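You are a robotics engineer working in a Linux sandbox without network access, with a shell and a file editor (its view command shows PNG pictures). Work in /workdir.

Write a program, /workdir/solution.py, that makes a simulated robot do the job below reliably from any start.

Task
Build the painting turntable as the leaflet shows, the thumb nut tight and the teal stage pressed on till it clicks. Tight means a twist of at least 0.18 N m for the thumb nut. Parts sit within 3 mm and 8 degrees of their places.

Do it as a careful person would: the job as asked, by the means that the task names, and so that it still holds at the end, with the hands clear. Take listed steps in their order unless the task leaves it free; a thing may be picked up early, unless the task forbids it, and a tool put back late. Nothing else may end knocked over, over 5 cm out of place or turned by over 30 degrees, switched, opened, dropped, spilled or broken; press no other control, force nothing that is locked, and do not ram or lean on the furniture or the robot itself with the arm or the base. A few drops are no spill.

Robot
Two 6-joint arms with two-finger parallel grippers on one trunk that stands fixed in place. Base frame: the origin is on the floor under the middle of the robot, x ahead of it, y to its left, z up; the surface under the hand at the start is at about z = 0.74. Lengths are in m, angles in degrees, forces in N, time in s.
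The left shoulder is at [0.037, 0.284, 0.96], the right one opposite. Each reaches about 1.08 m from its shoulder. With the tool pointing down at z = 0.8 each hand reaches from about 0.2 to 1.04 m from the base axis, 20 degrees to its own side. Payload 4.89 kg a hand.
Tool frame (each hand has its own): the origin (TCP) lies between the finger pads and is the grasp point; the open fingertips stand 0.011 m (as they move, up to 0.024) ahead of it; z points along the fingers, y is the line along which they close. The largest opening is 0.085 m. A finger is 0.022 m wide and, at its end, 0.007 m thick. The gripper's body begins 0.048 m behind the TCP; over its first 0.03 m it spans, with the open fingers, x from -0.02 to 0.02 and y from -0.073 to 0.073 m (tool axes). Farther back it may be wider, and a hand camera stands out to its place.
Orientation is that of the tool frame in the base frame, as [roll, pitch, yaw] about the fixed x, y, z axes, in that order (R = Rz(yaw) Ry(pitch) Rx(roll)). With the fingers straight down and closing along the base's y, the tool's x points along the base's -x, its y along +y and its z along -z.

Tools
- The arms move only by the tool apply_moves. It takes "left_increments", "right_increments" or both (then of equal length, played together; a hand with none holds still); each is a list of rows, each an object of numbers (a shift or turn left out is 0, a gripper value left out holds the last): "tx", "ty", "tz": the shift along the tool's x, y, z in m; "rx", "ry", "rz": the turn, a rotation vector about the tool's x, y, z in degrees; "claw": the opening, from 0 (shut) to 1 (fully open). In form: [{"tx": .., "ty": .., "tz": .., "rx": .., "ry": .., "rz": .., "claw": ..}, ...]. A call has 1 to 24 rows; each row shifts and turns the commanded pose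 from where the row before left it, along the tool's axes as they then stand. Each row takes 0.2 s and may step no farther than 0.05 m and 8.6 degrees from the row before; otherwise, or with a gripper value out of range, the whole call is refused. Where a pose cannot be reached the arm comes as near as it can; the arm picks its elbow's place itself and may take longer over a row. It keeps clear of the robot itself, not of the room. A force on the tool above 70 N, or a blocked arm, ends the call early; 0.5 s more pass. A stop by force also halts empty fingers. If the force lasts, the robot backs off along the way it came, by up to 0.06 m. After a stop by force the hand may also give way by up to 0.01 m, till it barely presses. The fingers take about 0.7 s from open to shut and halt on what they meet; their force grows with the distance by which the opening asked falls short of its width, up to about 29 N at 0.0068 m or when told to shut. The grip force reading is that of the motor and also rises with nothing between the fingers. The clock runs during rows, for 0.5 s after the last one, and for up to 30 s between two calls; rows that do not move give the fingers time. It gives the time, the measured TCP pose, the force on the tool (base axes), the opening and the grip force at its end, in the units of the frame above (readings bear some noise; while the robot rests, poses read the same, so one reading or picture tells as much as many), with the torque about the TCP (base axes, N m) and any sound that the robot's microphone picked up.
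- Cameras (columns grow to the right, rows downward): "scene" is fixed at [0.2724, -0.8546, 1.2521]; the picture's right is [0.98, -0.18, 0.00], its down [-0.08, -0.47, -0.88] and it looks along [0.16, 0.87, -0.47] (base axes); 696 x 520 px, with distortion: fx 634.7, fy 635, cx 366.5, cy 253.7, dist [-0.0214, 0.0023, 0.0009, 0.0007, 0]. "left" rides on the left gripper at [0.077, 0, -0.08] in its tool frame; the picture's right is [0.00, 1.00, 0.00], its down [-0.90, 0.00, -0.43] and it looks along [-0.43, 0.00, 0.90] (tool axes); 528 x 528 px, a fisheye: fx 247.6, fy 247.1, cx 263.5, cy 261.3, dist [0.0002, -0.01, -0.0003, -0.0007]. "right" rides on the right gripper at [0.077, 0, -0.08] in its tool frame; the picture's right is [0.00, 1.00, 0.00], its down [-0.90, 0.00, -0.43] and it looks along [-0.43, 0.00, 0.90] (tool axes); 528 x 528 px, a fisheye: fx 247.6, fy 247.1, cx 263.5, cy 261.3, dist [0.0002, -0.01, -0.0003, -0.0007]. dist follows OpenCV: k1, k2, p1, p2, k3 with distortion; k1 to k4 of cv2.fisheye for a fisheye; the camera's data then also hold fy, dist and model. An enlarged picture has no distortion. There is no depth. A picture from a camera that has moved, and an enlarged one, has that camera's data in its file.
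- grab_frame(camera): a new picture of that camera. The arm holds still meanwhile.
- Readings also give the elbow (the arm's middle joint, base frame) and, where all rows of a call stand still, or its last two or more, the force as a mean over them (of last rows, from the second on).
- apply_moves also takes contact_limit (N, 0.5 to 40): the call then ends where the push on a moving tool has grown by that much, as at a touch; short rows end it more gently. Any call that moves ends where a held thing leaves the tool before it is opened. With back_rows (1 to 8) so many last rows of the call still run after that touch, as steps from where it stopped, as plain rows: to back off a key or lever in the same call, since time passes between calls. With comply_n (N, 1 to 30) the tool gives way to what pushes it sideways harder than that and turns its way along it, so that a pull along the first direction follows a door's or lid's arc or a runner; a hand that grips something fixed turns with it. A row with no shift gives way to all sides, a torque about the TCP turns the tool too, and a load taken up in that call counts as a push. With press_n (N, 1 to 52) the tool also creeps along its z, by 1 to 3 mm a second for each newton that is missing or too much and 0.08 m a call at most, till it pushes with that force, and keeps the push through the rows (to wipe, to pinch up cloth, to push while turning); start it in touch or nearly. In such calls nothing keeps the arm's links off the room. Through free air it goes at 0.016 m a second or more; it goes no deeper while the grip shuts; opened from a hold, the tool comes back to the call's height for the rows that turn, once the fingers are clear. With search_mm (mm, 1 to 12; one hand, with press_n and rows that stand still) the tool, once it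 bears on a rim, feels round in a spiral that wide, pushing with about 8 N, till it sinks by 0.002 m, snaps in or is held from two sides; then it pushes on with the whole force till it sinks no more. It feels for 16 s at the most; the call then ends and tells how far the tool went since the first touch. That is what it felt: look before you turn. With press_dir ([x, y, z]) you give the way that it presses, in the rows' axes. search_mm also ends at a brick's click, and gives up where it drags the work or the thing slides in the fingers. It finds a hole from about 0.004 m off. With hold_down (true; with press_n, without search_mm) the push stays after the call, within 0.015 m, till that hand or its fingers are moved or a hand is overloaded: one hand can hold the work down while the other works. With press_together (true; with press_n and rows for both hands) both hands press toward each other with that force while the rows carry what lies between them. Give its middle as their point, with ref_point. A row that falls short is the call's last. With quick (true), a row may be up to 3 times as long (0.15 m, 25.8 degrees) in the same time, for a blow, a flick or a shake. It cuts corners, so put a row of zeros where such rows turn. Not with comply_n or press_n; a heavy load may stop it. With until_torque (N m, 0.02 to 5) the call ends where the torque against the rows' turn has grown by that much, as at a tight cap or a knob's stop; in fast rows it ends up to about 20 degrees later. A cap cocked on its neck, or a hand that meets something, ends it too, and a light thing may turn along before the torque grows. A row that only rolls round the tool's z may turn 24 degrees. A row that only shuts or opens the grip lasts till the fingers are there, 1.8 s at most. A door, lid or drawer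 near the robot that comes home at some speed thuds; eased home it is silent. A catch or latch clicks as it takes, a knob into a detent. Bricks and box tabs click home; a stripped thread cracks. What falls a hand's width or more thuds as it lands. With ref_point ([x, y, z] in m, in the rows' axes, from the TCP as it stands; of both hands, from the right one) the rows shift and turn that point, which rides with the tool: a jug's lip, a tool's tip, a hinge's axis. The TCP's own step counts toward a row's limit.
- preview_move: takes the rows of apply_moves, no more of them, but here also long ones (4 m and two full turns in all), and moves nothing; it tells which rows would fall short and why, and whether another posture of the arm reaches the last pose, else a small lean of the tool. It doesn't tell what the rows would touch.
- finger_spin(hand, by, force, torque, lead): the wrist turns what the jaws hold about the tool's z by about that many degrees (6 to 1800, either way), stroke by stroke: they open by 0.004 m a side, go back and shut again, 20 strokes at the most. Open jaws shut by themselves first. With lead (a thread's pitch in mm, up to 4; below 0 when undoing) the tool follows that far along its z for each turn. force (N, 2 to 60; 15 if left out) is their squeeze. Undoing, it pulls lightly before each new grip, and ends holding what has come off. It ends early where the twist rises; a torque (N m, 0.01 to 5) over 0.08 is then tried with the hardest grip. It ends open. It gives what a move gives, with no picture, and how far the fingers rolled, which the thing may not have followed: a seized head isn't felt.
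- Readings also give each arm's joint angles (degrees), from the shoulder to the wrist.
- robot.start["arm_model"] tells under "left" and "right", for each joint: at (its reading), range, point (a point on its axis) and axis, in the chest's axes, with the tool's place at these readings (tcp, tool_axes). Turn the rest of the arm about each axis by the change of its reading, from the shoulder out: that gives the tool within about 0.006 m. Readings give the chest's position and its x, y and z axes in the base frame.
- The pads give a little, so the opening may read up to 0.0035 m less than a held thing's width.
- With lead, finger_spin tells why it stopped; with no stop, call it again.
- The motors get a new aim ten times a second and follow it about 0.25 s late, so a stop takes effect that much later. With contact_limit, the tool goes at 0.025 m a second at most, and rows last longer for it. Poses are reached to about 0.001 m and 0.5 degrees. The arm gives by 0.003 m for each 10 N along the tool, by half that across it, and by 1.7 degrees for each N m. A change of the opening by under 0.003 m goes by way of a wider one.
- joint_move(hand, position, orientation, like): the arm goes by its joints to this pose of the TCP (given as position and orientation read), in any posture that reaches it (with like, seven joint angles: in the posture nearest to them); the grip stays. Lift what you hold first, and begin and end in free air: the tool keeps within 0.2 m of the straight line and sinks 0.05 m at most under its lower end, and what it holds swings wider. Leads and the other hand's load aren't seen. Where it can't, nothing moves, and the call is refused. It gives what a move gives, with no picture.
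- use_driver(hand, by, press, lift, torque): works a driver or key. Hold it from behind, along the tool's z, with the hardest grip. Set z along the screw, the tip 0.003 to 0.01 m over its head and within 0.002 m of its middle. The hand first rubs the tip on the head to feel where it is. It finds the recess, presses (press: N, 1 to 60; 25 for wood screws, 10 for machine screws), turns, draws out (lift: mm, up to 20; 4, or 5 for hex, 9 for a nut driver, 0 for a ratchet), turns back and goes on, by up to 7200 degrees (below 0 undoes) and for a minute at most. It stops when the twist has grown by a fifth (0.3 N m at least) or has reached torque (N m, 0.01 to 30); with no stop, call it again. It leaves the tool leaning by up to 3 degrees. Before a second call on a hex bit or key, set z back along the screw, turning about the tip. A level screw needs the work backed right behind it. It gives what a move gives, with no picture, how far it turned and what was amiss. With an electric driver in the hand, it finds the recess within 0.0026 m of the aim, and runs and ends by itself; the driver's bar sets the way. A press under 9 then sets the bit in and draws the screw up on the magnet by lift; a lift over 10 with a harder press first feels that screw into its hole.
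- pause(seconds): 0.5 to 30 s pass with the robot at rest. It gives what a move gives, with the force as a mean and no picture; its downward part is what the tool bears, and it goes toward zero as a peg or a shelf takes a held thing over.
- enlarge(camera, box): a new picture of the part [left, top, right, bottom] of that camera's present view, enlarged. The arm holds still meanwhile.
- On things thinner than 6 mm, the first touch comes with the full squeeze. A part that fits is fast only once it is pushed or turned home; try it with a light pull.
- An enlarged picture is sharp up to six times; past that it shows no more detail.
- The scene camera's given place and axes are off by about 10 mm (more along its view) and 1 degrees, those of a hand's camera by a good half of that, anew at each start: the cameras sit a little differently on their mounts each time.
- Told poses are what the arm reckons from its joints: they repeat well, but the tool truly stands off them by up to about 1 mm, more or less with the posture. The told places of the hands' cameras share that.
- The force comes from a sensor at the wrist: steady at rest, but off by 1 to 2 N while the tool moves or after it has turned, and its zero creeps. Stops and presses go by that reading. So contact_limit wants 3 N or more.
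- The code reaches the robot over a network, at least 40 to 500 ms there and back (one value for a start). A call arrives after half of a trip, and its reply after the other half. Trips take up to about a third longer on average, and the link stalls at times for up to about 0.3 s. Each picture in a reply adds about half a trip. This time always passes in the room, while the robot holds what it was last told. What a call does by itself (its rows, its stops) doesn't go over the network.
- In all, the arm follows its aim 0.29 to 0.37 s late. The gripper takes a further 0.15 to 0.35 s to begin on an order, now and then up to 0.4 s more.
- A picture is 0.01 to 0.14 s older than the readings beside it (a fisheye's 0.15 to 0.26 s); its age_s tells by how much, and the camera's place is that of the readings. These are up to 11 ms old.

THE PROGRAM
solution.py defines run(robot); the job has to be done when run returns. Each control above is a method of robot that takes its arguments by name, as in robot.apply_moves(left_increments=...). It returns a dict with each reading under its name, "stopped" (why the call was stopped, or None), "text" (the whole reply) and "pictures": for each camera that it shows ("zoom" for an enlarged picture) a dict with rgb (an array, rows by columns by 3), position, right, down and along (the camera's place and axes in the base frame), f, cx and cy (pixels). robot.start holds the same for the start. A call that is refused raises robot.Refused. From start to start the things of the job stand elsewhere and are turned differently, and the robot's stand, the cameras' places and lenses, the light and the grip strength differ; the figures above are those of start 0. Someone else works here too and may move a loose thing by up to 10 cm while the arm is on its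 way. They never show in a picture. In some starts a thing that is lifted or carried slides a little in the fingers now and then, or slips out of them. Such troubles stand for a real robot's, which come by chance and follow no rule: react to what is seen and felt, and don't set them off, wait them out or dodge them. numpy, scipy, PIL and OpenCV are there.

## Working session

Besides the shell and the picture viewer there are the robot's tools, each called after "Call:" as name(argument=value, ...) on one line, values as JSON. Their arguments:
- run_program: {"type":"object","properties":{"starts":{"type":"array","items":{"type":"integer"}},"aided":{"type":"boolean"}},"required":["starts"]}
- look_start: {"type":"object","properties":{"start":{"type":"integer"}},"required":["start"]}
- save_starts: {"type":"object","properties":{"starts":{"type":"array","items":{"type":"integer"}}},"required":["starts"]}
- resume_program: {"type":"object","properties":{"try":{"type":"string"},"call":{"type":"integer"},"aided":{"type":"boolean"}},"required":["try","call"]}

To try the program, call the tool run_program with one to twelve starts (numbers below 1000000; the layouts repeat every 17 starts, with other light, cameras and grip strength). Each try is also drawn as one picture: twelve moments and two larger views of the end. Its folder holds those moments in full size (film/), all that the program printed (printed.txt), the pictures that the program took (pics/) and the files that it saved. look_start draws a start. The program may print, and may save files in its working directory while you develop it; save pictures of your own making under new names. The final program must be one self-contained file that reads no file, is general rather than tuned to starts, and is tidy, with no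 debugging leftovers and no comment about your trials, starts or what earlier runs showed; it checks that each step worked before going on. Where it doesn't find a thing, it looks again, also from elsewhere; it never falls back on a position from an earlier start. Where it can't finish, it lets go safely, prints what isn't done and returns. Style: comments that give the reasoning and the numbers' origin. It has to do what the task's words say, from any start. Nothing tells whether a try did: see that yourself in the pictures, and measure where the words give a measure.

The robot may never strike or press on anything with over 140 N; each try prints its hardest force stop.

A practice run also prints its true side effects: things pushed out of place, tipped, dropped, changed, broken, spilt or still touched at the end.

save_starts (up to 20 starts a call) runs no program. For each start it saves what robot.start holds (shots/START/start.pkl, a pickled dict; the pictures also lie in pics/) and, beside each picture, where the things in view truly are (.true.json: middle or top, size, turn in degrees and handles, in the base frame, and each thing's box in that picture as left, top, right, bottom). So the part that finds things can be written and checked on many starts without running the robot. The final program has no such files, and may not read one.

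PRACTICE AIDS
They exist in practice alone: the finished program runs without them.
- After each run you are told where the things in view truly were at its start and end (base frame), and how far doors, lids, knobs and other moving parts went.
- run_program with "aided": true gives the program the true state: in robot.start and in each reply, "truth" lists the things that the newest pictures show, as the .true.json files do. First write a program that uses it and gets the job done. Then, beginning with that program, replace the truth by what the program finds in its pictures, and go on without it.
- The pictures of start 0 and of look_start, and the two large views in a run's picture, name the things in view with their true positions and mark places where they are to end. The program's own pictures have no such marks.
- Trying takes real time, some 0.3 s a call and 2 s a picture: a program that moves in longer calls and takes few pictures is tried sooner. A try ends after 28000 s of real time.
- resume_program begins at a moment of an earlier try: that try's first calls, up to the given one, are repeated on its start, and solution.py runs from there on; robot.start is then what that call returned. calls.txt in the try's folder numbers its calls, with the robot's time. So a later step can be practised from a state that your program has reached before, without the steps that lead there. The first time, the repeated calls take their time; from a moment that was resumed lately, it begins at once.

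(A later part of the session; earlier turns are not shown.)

View /workdir/m2.png

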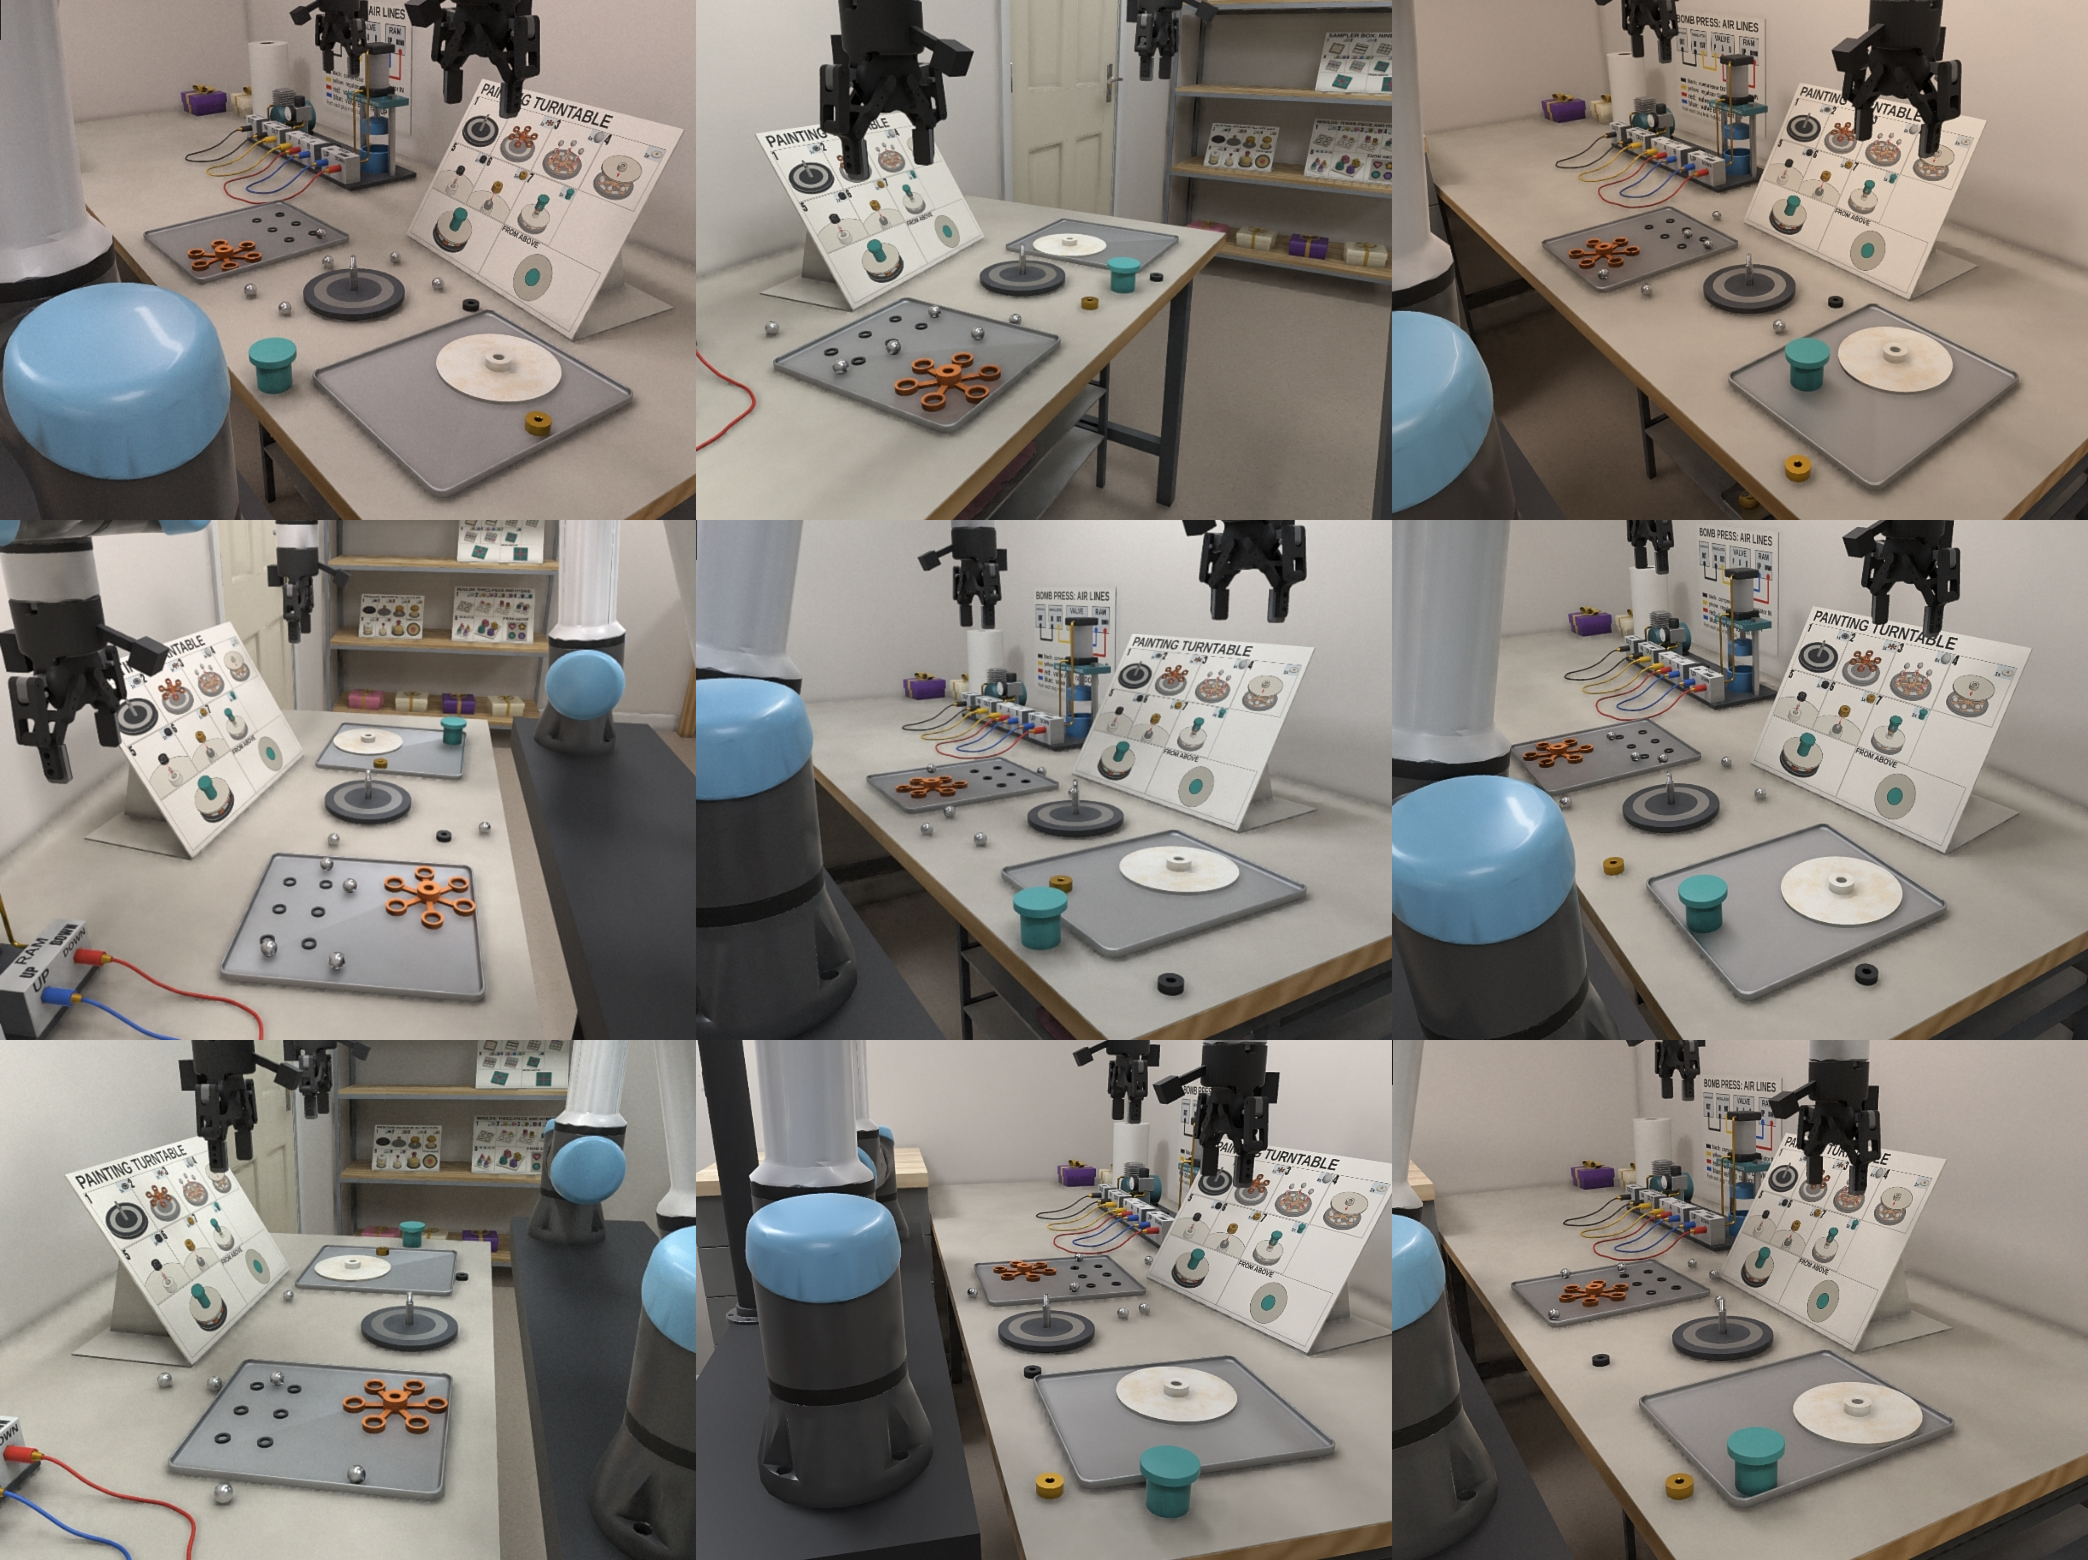

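```bash
cd /workdir; cat > solution.py <<'E'
import numpy as np, pickle
from PIL import Image
def run(robot):
    print([m for m in dir(robot) if not m.startswith('_')])
    print(robot.start.get('truth'))
    tr=robot.start['truth']
    def z(name,cam,box):
        r=robot.enlarge(camera=cam,box=box)
        print(name,r['text'],{k:v for k,v in r['pictures']['zoom'].items() if k!='rgb'},r['pictures']['zoom']['rgb'].shape, list(r.keys()))
        Image.fromarray(r['pictures']['zoom']['rgb']).save(name+'.png')
    z('leaf','scene',[370,100,630,320])
    z('leaf1','scene',[400,125,520,215])
    z('leaf2','scene',[490,135,610,225])
    z('leaf3','scene',[390,175,520,270])
    z('base','scene',[325,245,435,325])
    z('plat','scene',[420,310,550,390])
    z('stage','scene',[300,345,410,435])
    z('cage','scene',[185,225,295,305])
    z('hand','left',[160,40,360,240])
    z('hand2','left',[0,0,528,528])
    z('hand3','left',[220,100,308,188])
E
```

```text
(no output)
```

Call:
run_program(starts=[14], aided=true)

```text
start 14: the program ran to its end; ended at 4 s after 11 calls; force stops 0; side effects: none; picture: runs/002_start14/film.png
truly, at the start (base frame, m): turntable base middle [0.571, -0.062, 0.774], turned -4.0 degrees; ball cage middle [0.444, 0.225, 0.752], turned -78.0 degrees; steel ball middle [0.637, 0.05, 0.749], turned -82.0 degrees; steel ball middle [0.661, 0.207, 0.749], turned 16.0 degrees; steel ball middle [0.413, 0.065, 0.749], turned 164.0 degrees; steel ball middle [0.353, 0.005, 0.749], turned -12.0 degrees; steel ball middle [0.484, 0.333, 0.753], turned -147.0 degrees; steel ball middle [0.402, -0.077, 0.749], turned 120.0 degrees; turntable platter middle [0.574, -0.305, 0.752], turned -90.0 degrees; spindle collar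 middle [0.395, -0.508, 0.744], turned 174.0 degrees; thumb nut middle [0.418, -0.274, 0.75], turned -147.0 degrees; painting stage middle [0.339, -0.366, 0.764], turned 162.0 degrees; bearing pan middle [0.504, 0.235, 0.745], turned -90.0 degrees; platter pan middle [0.519, -0.315, 0.745], turned -90.0 degrees; red hose plug middle [0.771, 0.41, 0.785], turned -90.0 degrees; turntable leaflet middle [0.825, -0.019, 0.873], turned -86.0 degrees
truly, at the end (base frame, m): turntable base middle [0.571, -0.062, 0.774], turned -4.0 degrees; ball cage middle [0.444, 0.225, 0.752], turned -78.0 degrees; steel ball middle [0.637, 0.05, 0.749], turned -82.0 degrees; steel ball middle [0.661, 0.207, 0.749], turned 16.0 degrees; steel ball middle [0.413, 0.065, 0.749], turned 164.0 degrees; steel ball middle [0.353, 0.005, 0.749], turned -12.0 degrees; steel ball middle [0.484, 0.333, 0.753], turned -147.0 degrees; steel ball middle [0.402, -0.077, 0.749], turned 120.0 degrees; turntable platter middle [0.574, -0.305, 0.752], turned -90.0 degrees; spindle collar middle [0.395, -0.508, 0.744], turned 174.0 degrees; thumb nut middle [0.418, -0.274, 0.75], turned -147.0 degrees; painting stage middle [0.339, -0.366, 0.764], turned 162.0 degrees; bearing pan middle [0.504, 0.235, 0.745], turned -90.0 degrees; platter pan middle [0.519, -0.315, 0.745], turned -90.0 degrees; red hose plug middle [0.771, 0.41, 0.785], turned -90.0 degrees; turntable leaflet middle [0.825, -0.019, 0.873], turned -86.0 degrees
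, 'cx': 262.5, 'cy': 60.6, 'age_s': 0.077} (517, 696, 3) ['stopped', 'text', '6.33 times; it has an f, cx and cy of its own', 'truth', 'pictures']
plat 5.34 times; it has an f, cx and cy of its own {'position': array([ 0.026 , -0.9492,  1.0804]), 'right': array([ 0.8543, -0.5197,  0.    ]), 'down': array([-0.1325, -0.2178, -0.9669]), 'along': array([ 0.5026,  0.8261, -0.255 ]), 'f': 3772.2, 'cx': -285.8, 'cy': -256.2, 'age_s': 0.095} (517, 696, 3) ['stopped', 'text', '5.34 times; it has an f, cx and cy of its own', 'truth', 'pictures']
stage 5.73 times; it has an f, cx and cy of its own {'position': array([ 0.026 , -0.9492,  1.0804]), 'right': array([ 0.8543, -0.5197,  0.    ]), 'down': array([-0.1325, -0.2178, -0.9669]), 'along': array([ 0.5026,  0.8261, -0.255 ]), 'f': 4047.9, 'cx': 414.1, 'cy': -523.1, 'age_s': 0.056} (517, 696, 3) ['stopped', 'text', '5.73 times; it has an f, cx and cy of its own', 'truth', 'pictures']
cage 6.31 times; it has an f, cx and cy of its own {'position': array([ 0.026 , -0.9492,  1.0804]), 'right': array([ 0.8543, -0.5197,  0.    ]), 'down': array([-0.1325, -0.2178, -0.9669]), 'along': array([ 0.5026,  0.8261, -0.255 ]), 'f': 4454.1, 'cx': 1147.3, 'cy': 187.3, 'age_s': 0.093} (517, 696, 3) ['stopped', 'text', '6.31 times; it has an f, cx and cy of its own', 'truth', 'pictures']
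hand 1.61 times; it has an f, cx and cy of its own {'position': array([0.4509, 0.1893, 1.1195]), 'right': array([-4.0e-04,  1.0e+00, -2.1e-03]), 'down': array([0.9015, 0.0013, 0.4328]), 'along': array([ 0.4328, -0.0017, -0.9015]), 'f': 399.5, 'cx': 274.5, 'cy': 562.4, 'age_s': 0.178} (528, 528, 3) ['stopped', 'text', '1.61 times; it has an f, cx and cy of its own', 'truth', 'pictures']
hand2 0.50 times; it has an f, cx and cy of its own {'position': array([0.4509, 0.1893, 1.1195]), 'right': array([-4.0e-04,  1.0e+00, -2.1e-03]), 'down': array([0.9015, 0.0013, 0.4329]), 'along': array([ 0.4329, -0.0017, -0.9015]), 'f': 123.1, 'cx': 263.8, 'cy': 263.8, 'age_s': 0.189} (528, 528, 3) ['stopped', 'text', '0.50 times; it has an f, cx and cy of its own', 'truth', 'pictures']
hand3 4.52 times; it has an f, cx and cy of its own {'position': array([0.4509, 0.1893, 1.1195]), 'right': array([-4.0e-04,  1.0e+00, -2.1e-03]), 'down': array([0.9015, 0.0013, 0.4328]), 'along': array([ 0.4328, -0.0017, -0.9015]), 'f': 1120.2, 'cx': 261.1, 'cy': 870.3, 'age_s': 0.18} (528, 528, 3) ['stopped', 'text', '4.52 times; it has an f, cx and cy of its own', 'truth', 'pictures']
```

```bash
cd /workdir; ls -R runs/002_start14 | head -60; head -c 1500 runs/002_start14/printed.txt; cat runs/002_start14/calls.txt; cat > mont.py <<'E'
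import sys
from PIL import Image, ImageDraw
def mont(out,files,n=3,scale=1):
    ims=[Image.open(f).convert('RGB') for f in files]
    ims=[i.resize((int(i.width*scale),int(i.height*scale))) for i in ims]
    w=max(i.width for i in ims);h=max(i.height for i in ims)
    W=Image.new('RGB',(w*n,h*((len(ims)+n-1)//n)))
    for k,i in enumerate(ims):
        ImageDraw.Draw(i).text((2,2),files[k][-40:],fill=(255,0,0))
        W.paste(i,(k%n*w,k//n*h))
    W.save(out)
if __name__=='__main__': mont(sys.argv[1],sys.argv[4:],int(sys.argv[2]),float(sys.argv[3]))
E
cd runs/002_start14; python3 ../../mont.py ../../m1.png 2 1 leaf.png leaf1.png leaf2.png leaf3.png;  python3 ../../mont.py ../../m2.png 3 1 base.png plat.png stage.png cage.png hand.png hand3.png
```

```text
runs/002_start14:
base.png
cage.png
calls.txt
film
film.png
hand.png
hand2.png
hand3.png
leaf.png
leaf1.png
leaf2.png
leaf3.png
pics
plat.png
printed.txt
solution.py
stage.png

runs/002_start14/film:
00_0s.png
01_0s.png
02_0s.png
03_0s.png
04_0s.png
05_0s.png
06_4s.png
07_4s.png
08_4s.png
09_4s.png
10_4s.png
11_4s.png

runs/002_start14/pics:
000_left.json
000_left.png
000_right.json
000_right.png
000_scene.json
000_scene.png
001_zoom.json
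001_zoom.png
002_zoom.json
002_zoom.png
003_zoom.json
003_zoom.png
004_zoom.json
004_zoom.png
005_zoom.json
005_zoom.png
006_zoom.json
006_zoom.png
007_zoom.json
007_zoom.png
008_zoom.json
008_zoom.png
009_zoom.json
009_zoom.png
010_zoom.json
010_zoom.png
['Refused', 'start']
[{'name': 'turntable base', 'centre': [0.571, -0.062, 0.774], 'size': [0.15, 0.15, 0.069], 'yaw': -4.0, 'tilt': 0, 'foot_top_z': [0.74, 0.809]}, {'name': 'ball cage', 'centre': [0.444, 0.225, 0.752], 'size': [0.127, 0.113, 0.017], 'yaw': -78.0, 'tilt': 0, 'foot_top_z': [0.744, 0.761]}, {'name': 'steel ball', 'centre': [0.637, 0.05, 0.749], 'size': [0.019, 0.019, 0.019], 'yaw': -82.0, 'tilt': 0, 'foot_top_z': [0.74, 0.759]}, {'name': 'steel ball', 'centre': [0.661, 0.207, 0.749], 'size': [0.019, 0.019, 0.019], 'yaw': 16.0, 'tilt': 0, 'foot_top_z': [0.74, 0.759]}, {'name': 'steel ball', 'centre': [0.413, 0.065, 0.749], 'size': [0.019, 0.019, 0.019], 'yaw': 164.0, 'tilt': 0, 'foot_top_z': [0.74, 0.759]}, {'name': 'steel ball', 'centre': [0.353, 0.005, 0.749], 'size': [0.019, 0.019, 0.019], 'yaw': -12.0, 'tilt': 0, 'foot_top_z': [0.74, 0.759]}, {'name': 'steel ball', 'centre': [0.484, 0.333, 0.753], 'size': [0.019, 0.019, 0.019], 'yaw': -147.0, 'tilt': 0, 'foot_top_z': [0.744, 0.763]}, {'name': 'steel ball', 'centre': [0.402, -0.077, 0.749], 'size': [0.019, 0.019, 0.019], 'yaw': 120.0, 'tilt': 0, 'foot_top_z': [0.74, 0.759]}, {'name': 'turntable platter', 'centre': [0.574, -0.305, 0.752], 'size': [0.15, 0.15, 0.017], 'yaw': -90.0, 'tilt': 0, 'foot_top_z': [0.744, 0.761]}, {'name': 'spindle collar', 'centre': [0.395, -0.508, 0.744], 'size': [0.024, 0.024, 0.009], 'yaw': 174.0, 'tilt': 0, 'foot_top_z': [0.74, 0.749]}, {'name': 'thumb nut', 'centre': [0.418, -0.1 0.2 s enlarge
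2 0.5 s enlarge
3 0.8 s enlarge
4 1.2 s enlarge
5 1.6 s enlarge
6 1.9 s enlarge
7 2.3 s enlarge
8 2.6 s enlarge
9 3.0 s enlarge
10 3.3 s enlarge
11 3.6 s enlarge
```

View /workdir/m1.png

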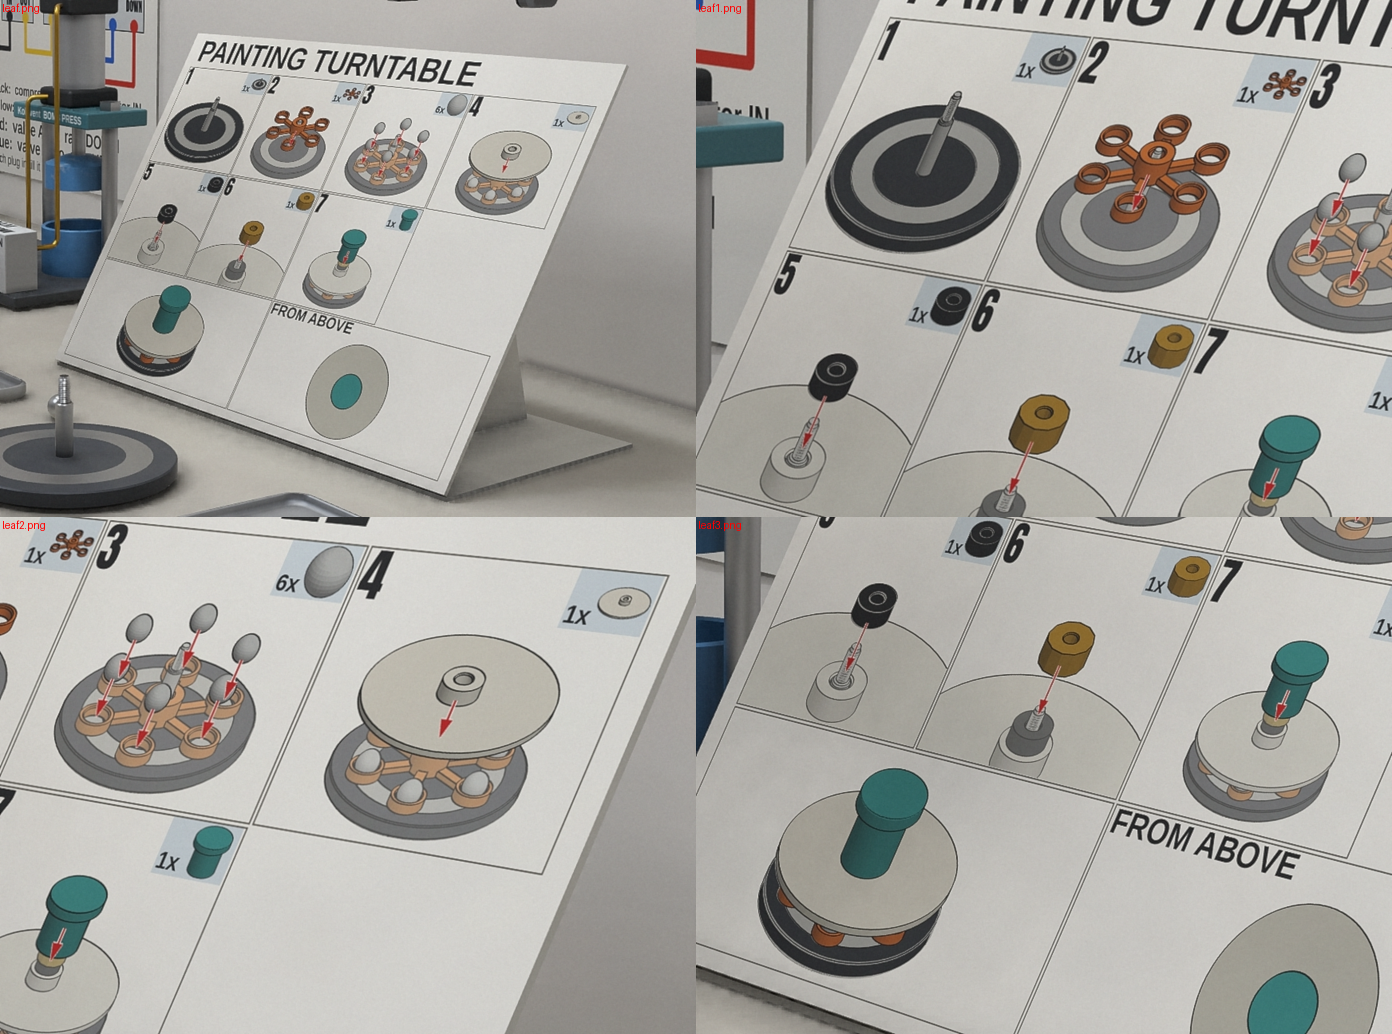

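View /workdir/m2.png

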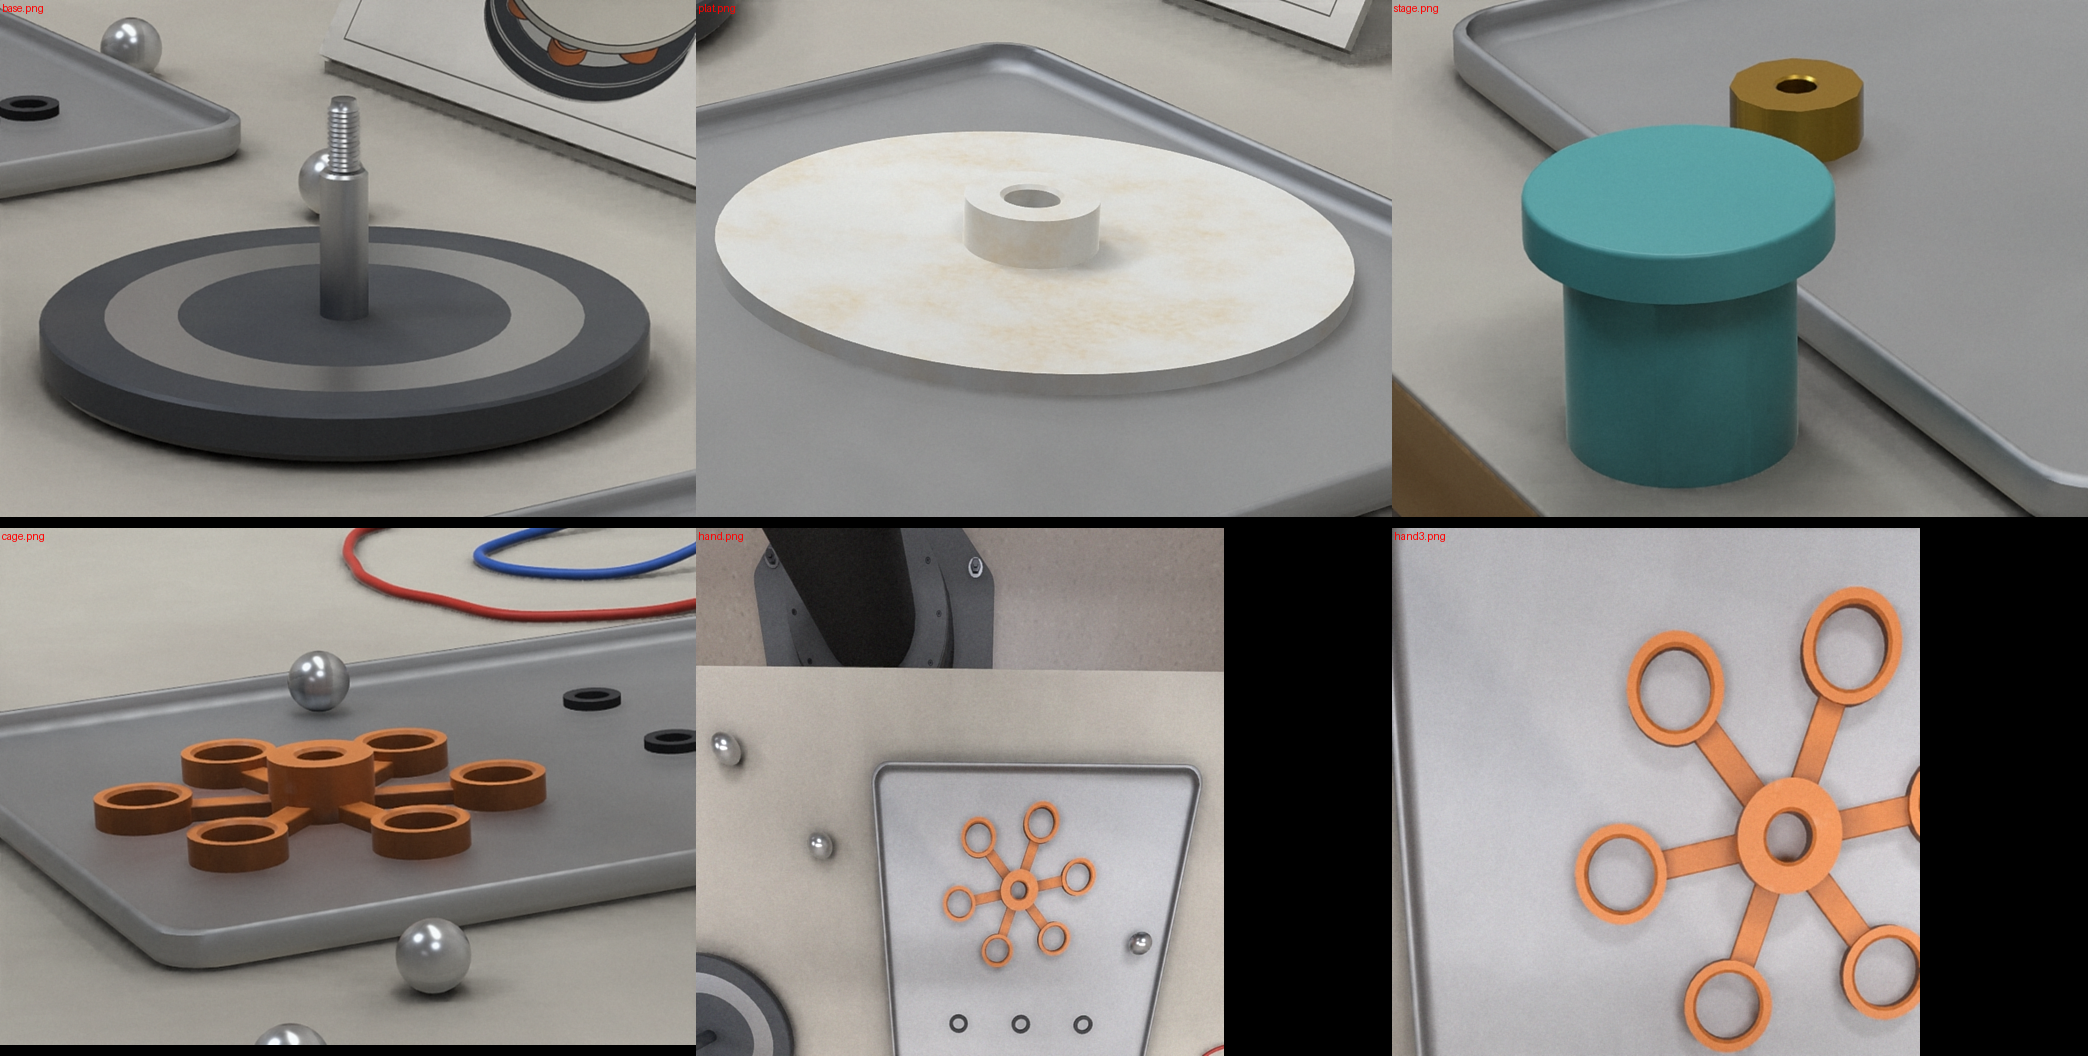

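```bash
mkdir -p /workdir/dev; cd /workdir; cat > dev/lib0.py <<'E'
import numpy as np, pickle, time, cv2
from PIL import Image
from scipy.spatial.transform import Rotation as Rot
def down(yaw=0.0,tilt=0.0):
    return (Rot.from_euler('z',yaw,degrees=True)*Rot.from_matrix(np.diag([-1.,1,-1]))*Rot.from_euler('y',tilt,degrees=True)).as_matrix()
class B:
    def __init__(s,robot):
        s.r=robot; s.last=dict(robot.start); s.log=[]
    def upd(s,r):
        s.last.update(r); return r
    def pose(s,h):
        return np.array(s.last[h+'_position']),Rot.from_euler('xyz',s.last[h+'_orientation'],degrees=True).as_matrix()
    def rows(s,h,p=None,R=None,step=0.04,ang=8):
        p0,R0=s.pose(h)
        p=p0 if p is None else np.array(p,float); R=R0 if R is None else R
        rv=Rot.from_matrix(R0.T@R).as_rotvec(degrees=True)
        n=int(max(1,np.ceil(np.linalg.norm(p-p0)/step),np.ceil(np.linalg.norm(rv)/ang)))
        out=[];Rc=R0
        for i in range(n):
            t=Rc.T@(p-p0)/n
            out.append(dict(zip(('tx','ty','tz','rx','ry','rz'),map(float,(*t,*(rv/n))))))
            Rc=Rc@Rot.from_rotvec(rv/n,degrees=True).as_matrix()
        return out
    def play(s,h,rows,**k):
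        for i in range(0,len(rows),24):
            r=s.upd(s.r.apply_moves(**{h+'_increments':rows[i:i+24]},**k))
            if r['stopped']: print('STOP',r['stopped']); break
        return r
    def go(s,h,p=None,R=None,claw=None,step=0.04,**k):
        rows=s.rows(h,p,R,step)
        if claw is not None: rows[0]['claw']=claw
        r=s.play(h,rows,**k)
        s.show(h,'go %s'%(None if p is None else np.round(p,4)))
        return r
    def show(s,h,t=''):
        L=s.last
        print(t,'t',L['time'],L[h+'_position'],L[h+'_orientation'],'F',L[h+'_contact_force'],'T',L[h+'_torque'],'op',L[h+'_opening'],L[h+'_gripper_force'])
    def claw(s,h,w):
        r=s.play(h,[{'claw':float(w/0.085)}]); s.show(h,'claw %.4f'%w); return r
    def cam(s,h):
        if h=='scene': 
            c=s.r.start['pictures'][h]; return c['position'],np.array([c['right'],c['down'],c['along']])
        p,R=s.pose(h)
        return p+R@[.077,0,-.08],np.array([[0,1,0],[-.903,0,-.43],[-.43,0,.903]])@R.T
    def zoom(s,h,P,rad,tag=''):
        o,A=s.cam(h);c=s.r.start['pictures'][h]
        v=A@(np.array(P)-o);d=np.linalg.norm(v)
        if h=='scene': uv=v[:2]/v[2]*c['f']+[c['cx'],c['cy']]
        else:
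            th=np.arccos(v[2]/d);uv=v[:2]/np.linalg.norm(v[:2])*th*c['f']+[c['cx'],c['cy']]
        w=np.arctan(rad/d)*c['f']
        return s.box(h,[uv[0]-w,uv[1]-w,uv[0]+w,uv[1]+w],tag)
    def box(s,h,b,tag=''):
        H,W=s.r.start['pictures'][h]['rgb'].shape[:2]
        b=[int(round(x)) for x in np.clip(b,0,[W,H,W,H])]
        r=s.r.enlarge(camera=h,box=b)
        s.log.append(dict(tag=tag,cam=h,box=b,pic=r['pictures']['zoom'],truth=r.get('truth'),state={k:v for k,v in s.last.items() if k not in('pictures','truth','text')}))
        return r
    def save(s):
        pickle.dump(s.log,open('log.pkl','wb'))
    def T(s,name,r=None):
        return [np.array(t['centre']) for t in (r or s.r.start)['truth'] if name in t['name']]
E
cat dev/lib0.py - > solution.py <<'E'
def run(robot):
    b=B(robot); h='left'
    base=b.T('base')[0]; top=np.array([*base[:2],0.754])
    t0=time.time()
    r=b.go('right',[0.40,-0.45,0.90],down(60))
    print(r['text'],r.keys(),r['pictures'].keys(),time.time()-t0)
    b.upd(robot.pause(seconds=0.5)); b.show('right','pause')
    b.upd(robot.pause(seconds=0.5)); b.show('right','pause')
    for w in (0.085,0.06,0.04,0.028,0.019,0.0):
        b.claw('right',w); b.upd(robot.pause(seconds=0.5)); b.show('right','pause')
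        b.zoom('scene',[0.40,-0.45,0.96],0.1,'grip%g'%w)
        b.zoom('right',b.pose('right')[0],0.06,'own%g'%w)
    b.go('right',[0.40,-0.45,0.90],down(-30))
    b.zoom('scene',[0.40,-0.45,0.98],0.13,'side')
    print('real',time.time()-t0)
    for dx,dy,z,yaw,tilt in [(0,0,.87,0,0),(0,0,.87,90,0),(0,0,.87,0,0),(0,0,.87,-90,0),(0,0,1.0,-90,0),(0,0,1.0,0,0),(-.08,0.08,.9,0,0),(0.05,-0.06,.9,0,0),(0,0,.87,0,20),(0,0,.87,0,-20),(0,0,.84,0,0)]:
        b.go(h,[base[0]+dx,base[1]+dy,z],down(yaw,tilt))
        b.upd(robot.pause(seconds=0.5)); b.show(h,'pause')
        b.zoom(h,top,0.08,'cal')
    b.zoom(h,top+[0,0,.04],0.03,'spindle')
    print('real',time.time()-t0)
    for n,hh,zz,rad in [('cage','left',.755,.07),('platter','right',.755,.08),('collar','right',.745,.03),('nut','right',.75,.03),('stage','right',.77,.05)]:
        c=b.T(n)[0]
        b.go(hh,[*c[:2],0.87],down(0),claw=1.0)
        b.upd(robot.pause(seconds=0.5)); b.show(hh,'pause')
        b.zoom(hh,[*c[:2],zz],rad,n)
        b.zoom('scene',[*c[:2],zz],rad,n+'s')
    b.save()
E
```

```text
(no output)
```

Call:
run_program(starts=[14], aided=true)

```text
start 14: the program ran to its end; ended at 78 s after 83 calls; force stops 0; side effects: none; picture: runs/003_start14/film.png
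truly, at the start (base frame, m): turntable base middle [0.571, -0.062, 0.774], turned -4.0 degrees; ball cage middle [0.444, 0.225, 0.752], turned -78.0 degrees; steel ball middle [0.637, 0.05, 0.749], turned -82.0 degrees; steel ball middle [0.661, 0.207, 0.749], turned 16.0 degrees; steel ball middle [0.413, 0.065, 0.749], turned 164.0 degrees; steel ball middle [0.353, 0.005, 0.749], turned -12.0 degrees; steel ball middle [0.484, 0.333, 0.753], turned -147.0 degrees; steel ball middle [0.402, -0.077, 0.749], turned 120.0 degrees; turntable platter middle [0.574, -0.305, 0.752], turned -90.0 degrees; spindle collar middle [0.395, -0.508, 0.744], turned 174.0 degrees; thumb nut middle [0.418, -0.274, 0.75], turned -147.0 degrees; painting stage middle [0.339, -0.366, 0.764], turned 162.0 degrees; bearing pan middle [0.504, 0.235, 0.745], turned -90.0 degrees; platter pan middle [0.519, -0.315, 0.745], turned -90.0 degrees; red hose plug middle [0.771, 0.41, 0.785], turned -90.0 degrees; turntable leaflet middle [0.825, -0.019, 0.873], turned -86.0 degrees
truly, at the end (base frame, m): turntable base middle [0.514, -0.006, 0.774], turned -8.0 degrees; ball cage middle [0.444, 0.225, 0.752], turned -78.0 degrees; steel ball middle [0.637, 0.05, 0.749], turned -82.0 degrees; steel ball middle [0.661, 0.207, 0.749], turned 16.0 degrees; steel ball middle [0.413, 0.065, 0.749], turned 164.0 degrees; steel ball middle [0.353, 0.005, 0.749], turned -12.0 degrees; steel ball middle [0.484, 0.333, 0.753], turned -147.0 degrees; steel ball middle [0.402, -0.077, 0.749], turned 120.0 degrees; turntable platter middle [0.574, -0.305, 0.752], turned -90.0 degrees; spindle collar middle [0.395, -0.508, 0.744], turned 174.0 degrees; thumb nut middle [0.418, -0.274, 0.75], turned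 -147.0 degrees; painting stage middle [0.339, -0.366, 0.764], turned 162.0 degrees; bearing pan middle [0.504, 0.235, 0.745], turned -90.0 degrees; platter pan middle [0.519, -0.315, 0.745], turned -90.0 degrees; red air hose middle [0.641, 0.5, 0.751]; blue air hose middle [0.675, 0.505, 0.755]
[0.4911, 0.0187, 0.8995] [-179.8, 0.1, -179.7] F [-0.2, 0.4, 0.0] T [-0.01, -0.03, -0.02] op 0.0853 0.1
pause t 50.5 [0.4913, 0.0185, 0.8998] [-179.9, 0.0, -179.7] F [-0.1, 0.5, -0.4] T [-0.05, -0.06, 0.0] op 0.0853 0.0
go [ 0.621 -0.122  0.9  ] t 52.3 [0.6208, -0.1229, 0.9006] [179.8, 0.1, 179.8] F [0.0, 0.3, 0.1] T [-0.02, -0.02, 0.01] op 0.0853 0.1
pause t 53.4 [0.6207, -0.1224, 0.9004] [180.0, 0.2, 179.8] F [0.1, 0.6, -0.1] T [-0.07, -0.01, -0.01] op 0.0853 0.0
go [ 0.571 -0.062  0.87 ] t 54.8 [0.5701, -0.0625, 0.8698] [-179.8, -20.0, 180.0] F [-2.2, -0.6, 0.0] T [0.1, -0.31, -0.04] op 0.0853 0.1
pause t 55.9 [0.5708, -0.0628, 0.8699] [-179.9, -20.2, 179.9] F [-2.3, -1.2, 0.2] T [0.17, -0.35, -0.07] op 0.0853 0.0
go [ 0.571 -0.062  0.87 ] t 58.0 [0.5708, -0.062, 0.8705] [-180.0, 20.1, 180.0] F [2.4, 0.7, -0.8] T [-0.08, 0.27, -0.04] op 0.0853 0.0
pause t 59.0 [0.5707, -0.0621, 0.8702] [179.9, 20.1, 179.9] F [2.4, 0.4, -0.4] T [-0.04, 0.3, -0.02] op 0.0853 0.0
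go [ 0.571 -0.062  0.84 ] t 60.5 [0.5706, -0.0621, 0.8396] [-179.9, 0.2, -179.5] F [0.2, 0.5, 0.1] T [-0.06, 0.0, 0.02] op 0.0853 0.0
pause t 61.6 [0.5705, -0.0621, 0.8397] [-179.9, 0.2, -179.5] F [0.4, 0.2, -0.1] T [-0.02, 0.05, -0.01] op 0.0853 0.1
real 96.46549320220947
go [0.444 0.225 0.87 ] t 64.2 [0.4454, 0.2258, 0.8704] [-179.9, -0.1, 179.9] F [0.1, 0.2, -0.8] T [0.0, -0.01, -0.04] op 0.0853 0.0
pause t 65.2 [0.4458, 0.2255, 0.8706] [179.8, -0.2, -180.0] F [-0.5, 0.1, -0.7] T [0.0, -0.08, -0.02] op 0.0853 0.0
go [ 0.574 -0.305  0.87 ] t 67.5 [0.5744, -0.3052, 0.8694] [-179.9, 0.0, 179.9] F [0.1, -0.1, 0.1] T [0.03, 0.01, -0.03] op 0.0853 0.0
pause t 68.6 [0.5744, -0.3053, 0.8694] [-179.9, -0.1, 179.9] F [0.5, 0.0, -0.1] T [-0.03, 0.08, 0.0] op 0.0853 0.2
go [ 0.395 -0.508  0.87 ] t 71.0 [0.3945, -0.5082, 0.8697] [179.8, 0.2, 179.9] F [0.2, 0.6, 0.4] T [-0.07, 0.04, -0.03] op 0.0853 0.1
pause t 72.0 [0.3947, -0.5082, 0.8698] [-179.9, -0.1, 179.9] F [0.4, 0.3, 0.1] T [-0.05, 0.05, -0.02] op 0.0853 0.0
go [ 0.418 -0.274  0.87 ] t 74.2 [0.4173, -0.2739, 0.8706] [-179.6, -0.1, 179.9] F [0.1, -0.2, 0.2] T [0.04, -0.01, -0.03] op 0.0853 0.0
pause t 75.3 [0.4175, -0.2742, 0.8706] [-179.9, 0.0, 179.9] F [0.2, -0.1, 0.1] T [0.01, 0.01, -0.03] op 0.0853 0.1
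go [ 0.339 -0.366  0.87 ] t 77.1 [0.3397, -0.3657, 0.8691] [179.7, 0.2, 179.9] F [0.0, 0.3, 0.3] T [-0.01, 0.02, -0.01] op 0.0853 0.0
pause t 78.2 [0.3399, -0.3657, 0.8692] [179.9, 0.0, 179.9] F [0.1, 0.4, 0.2] T [-0.04, 0.02, -0.02] op 0.0853 0.0
```

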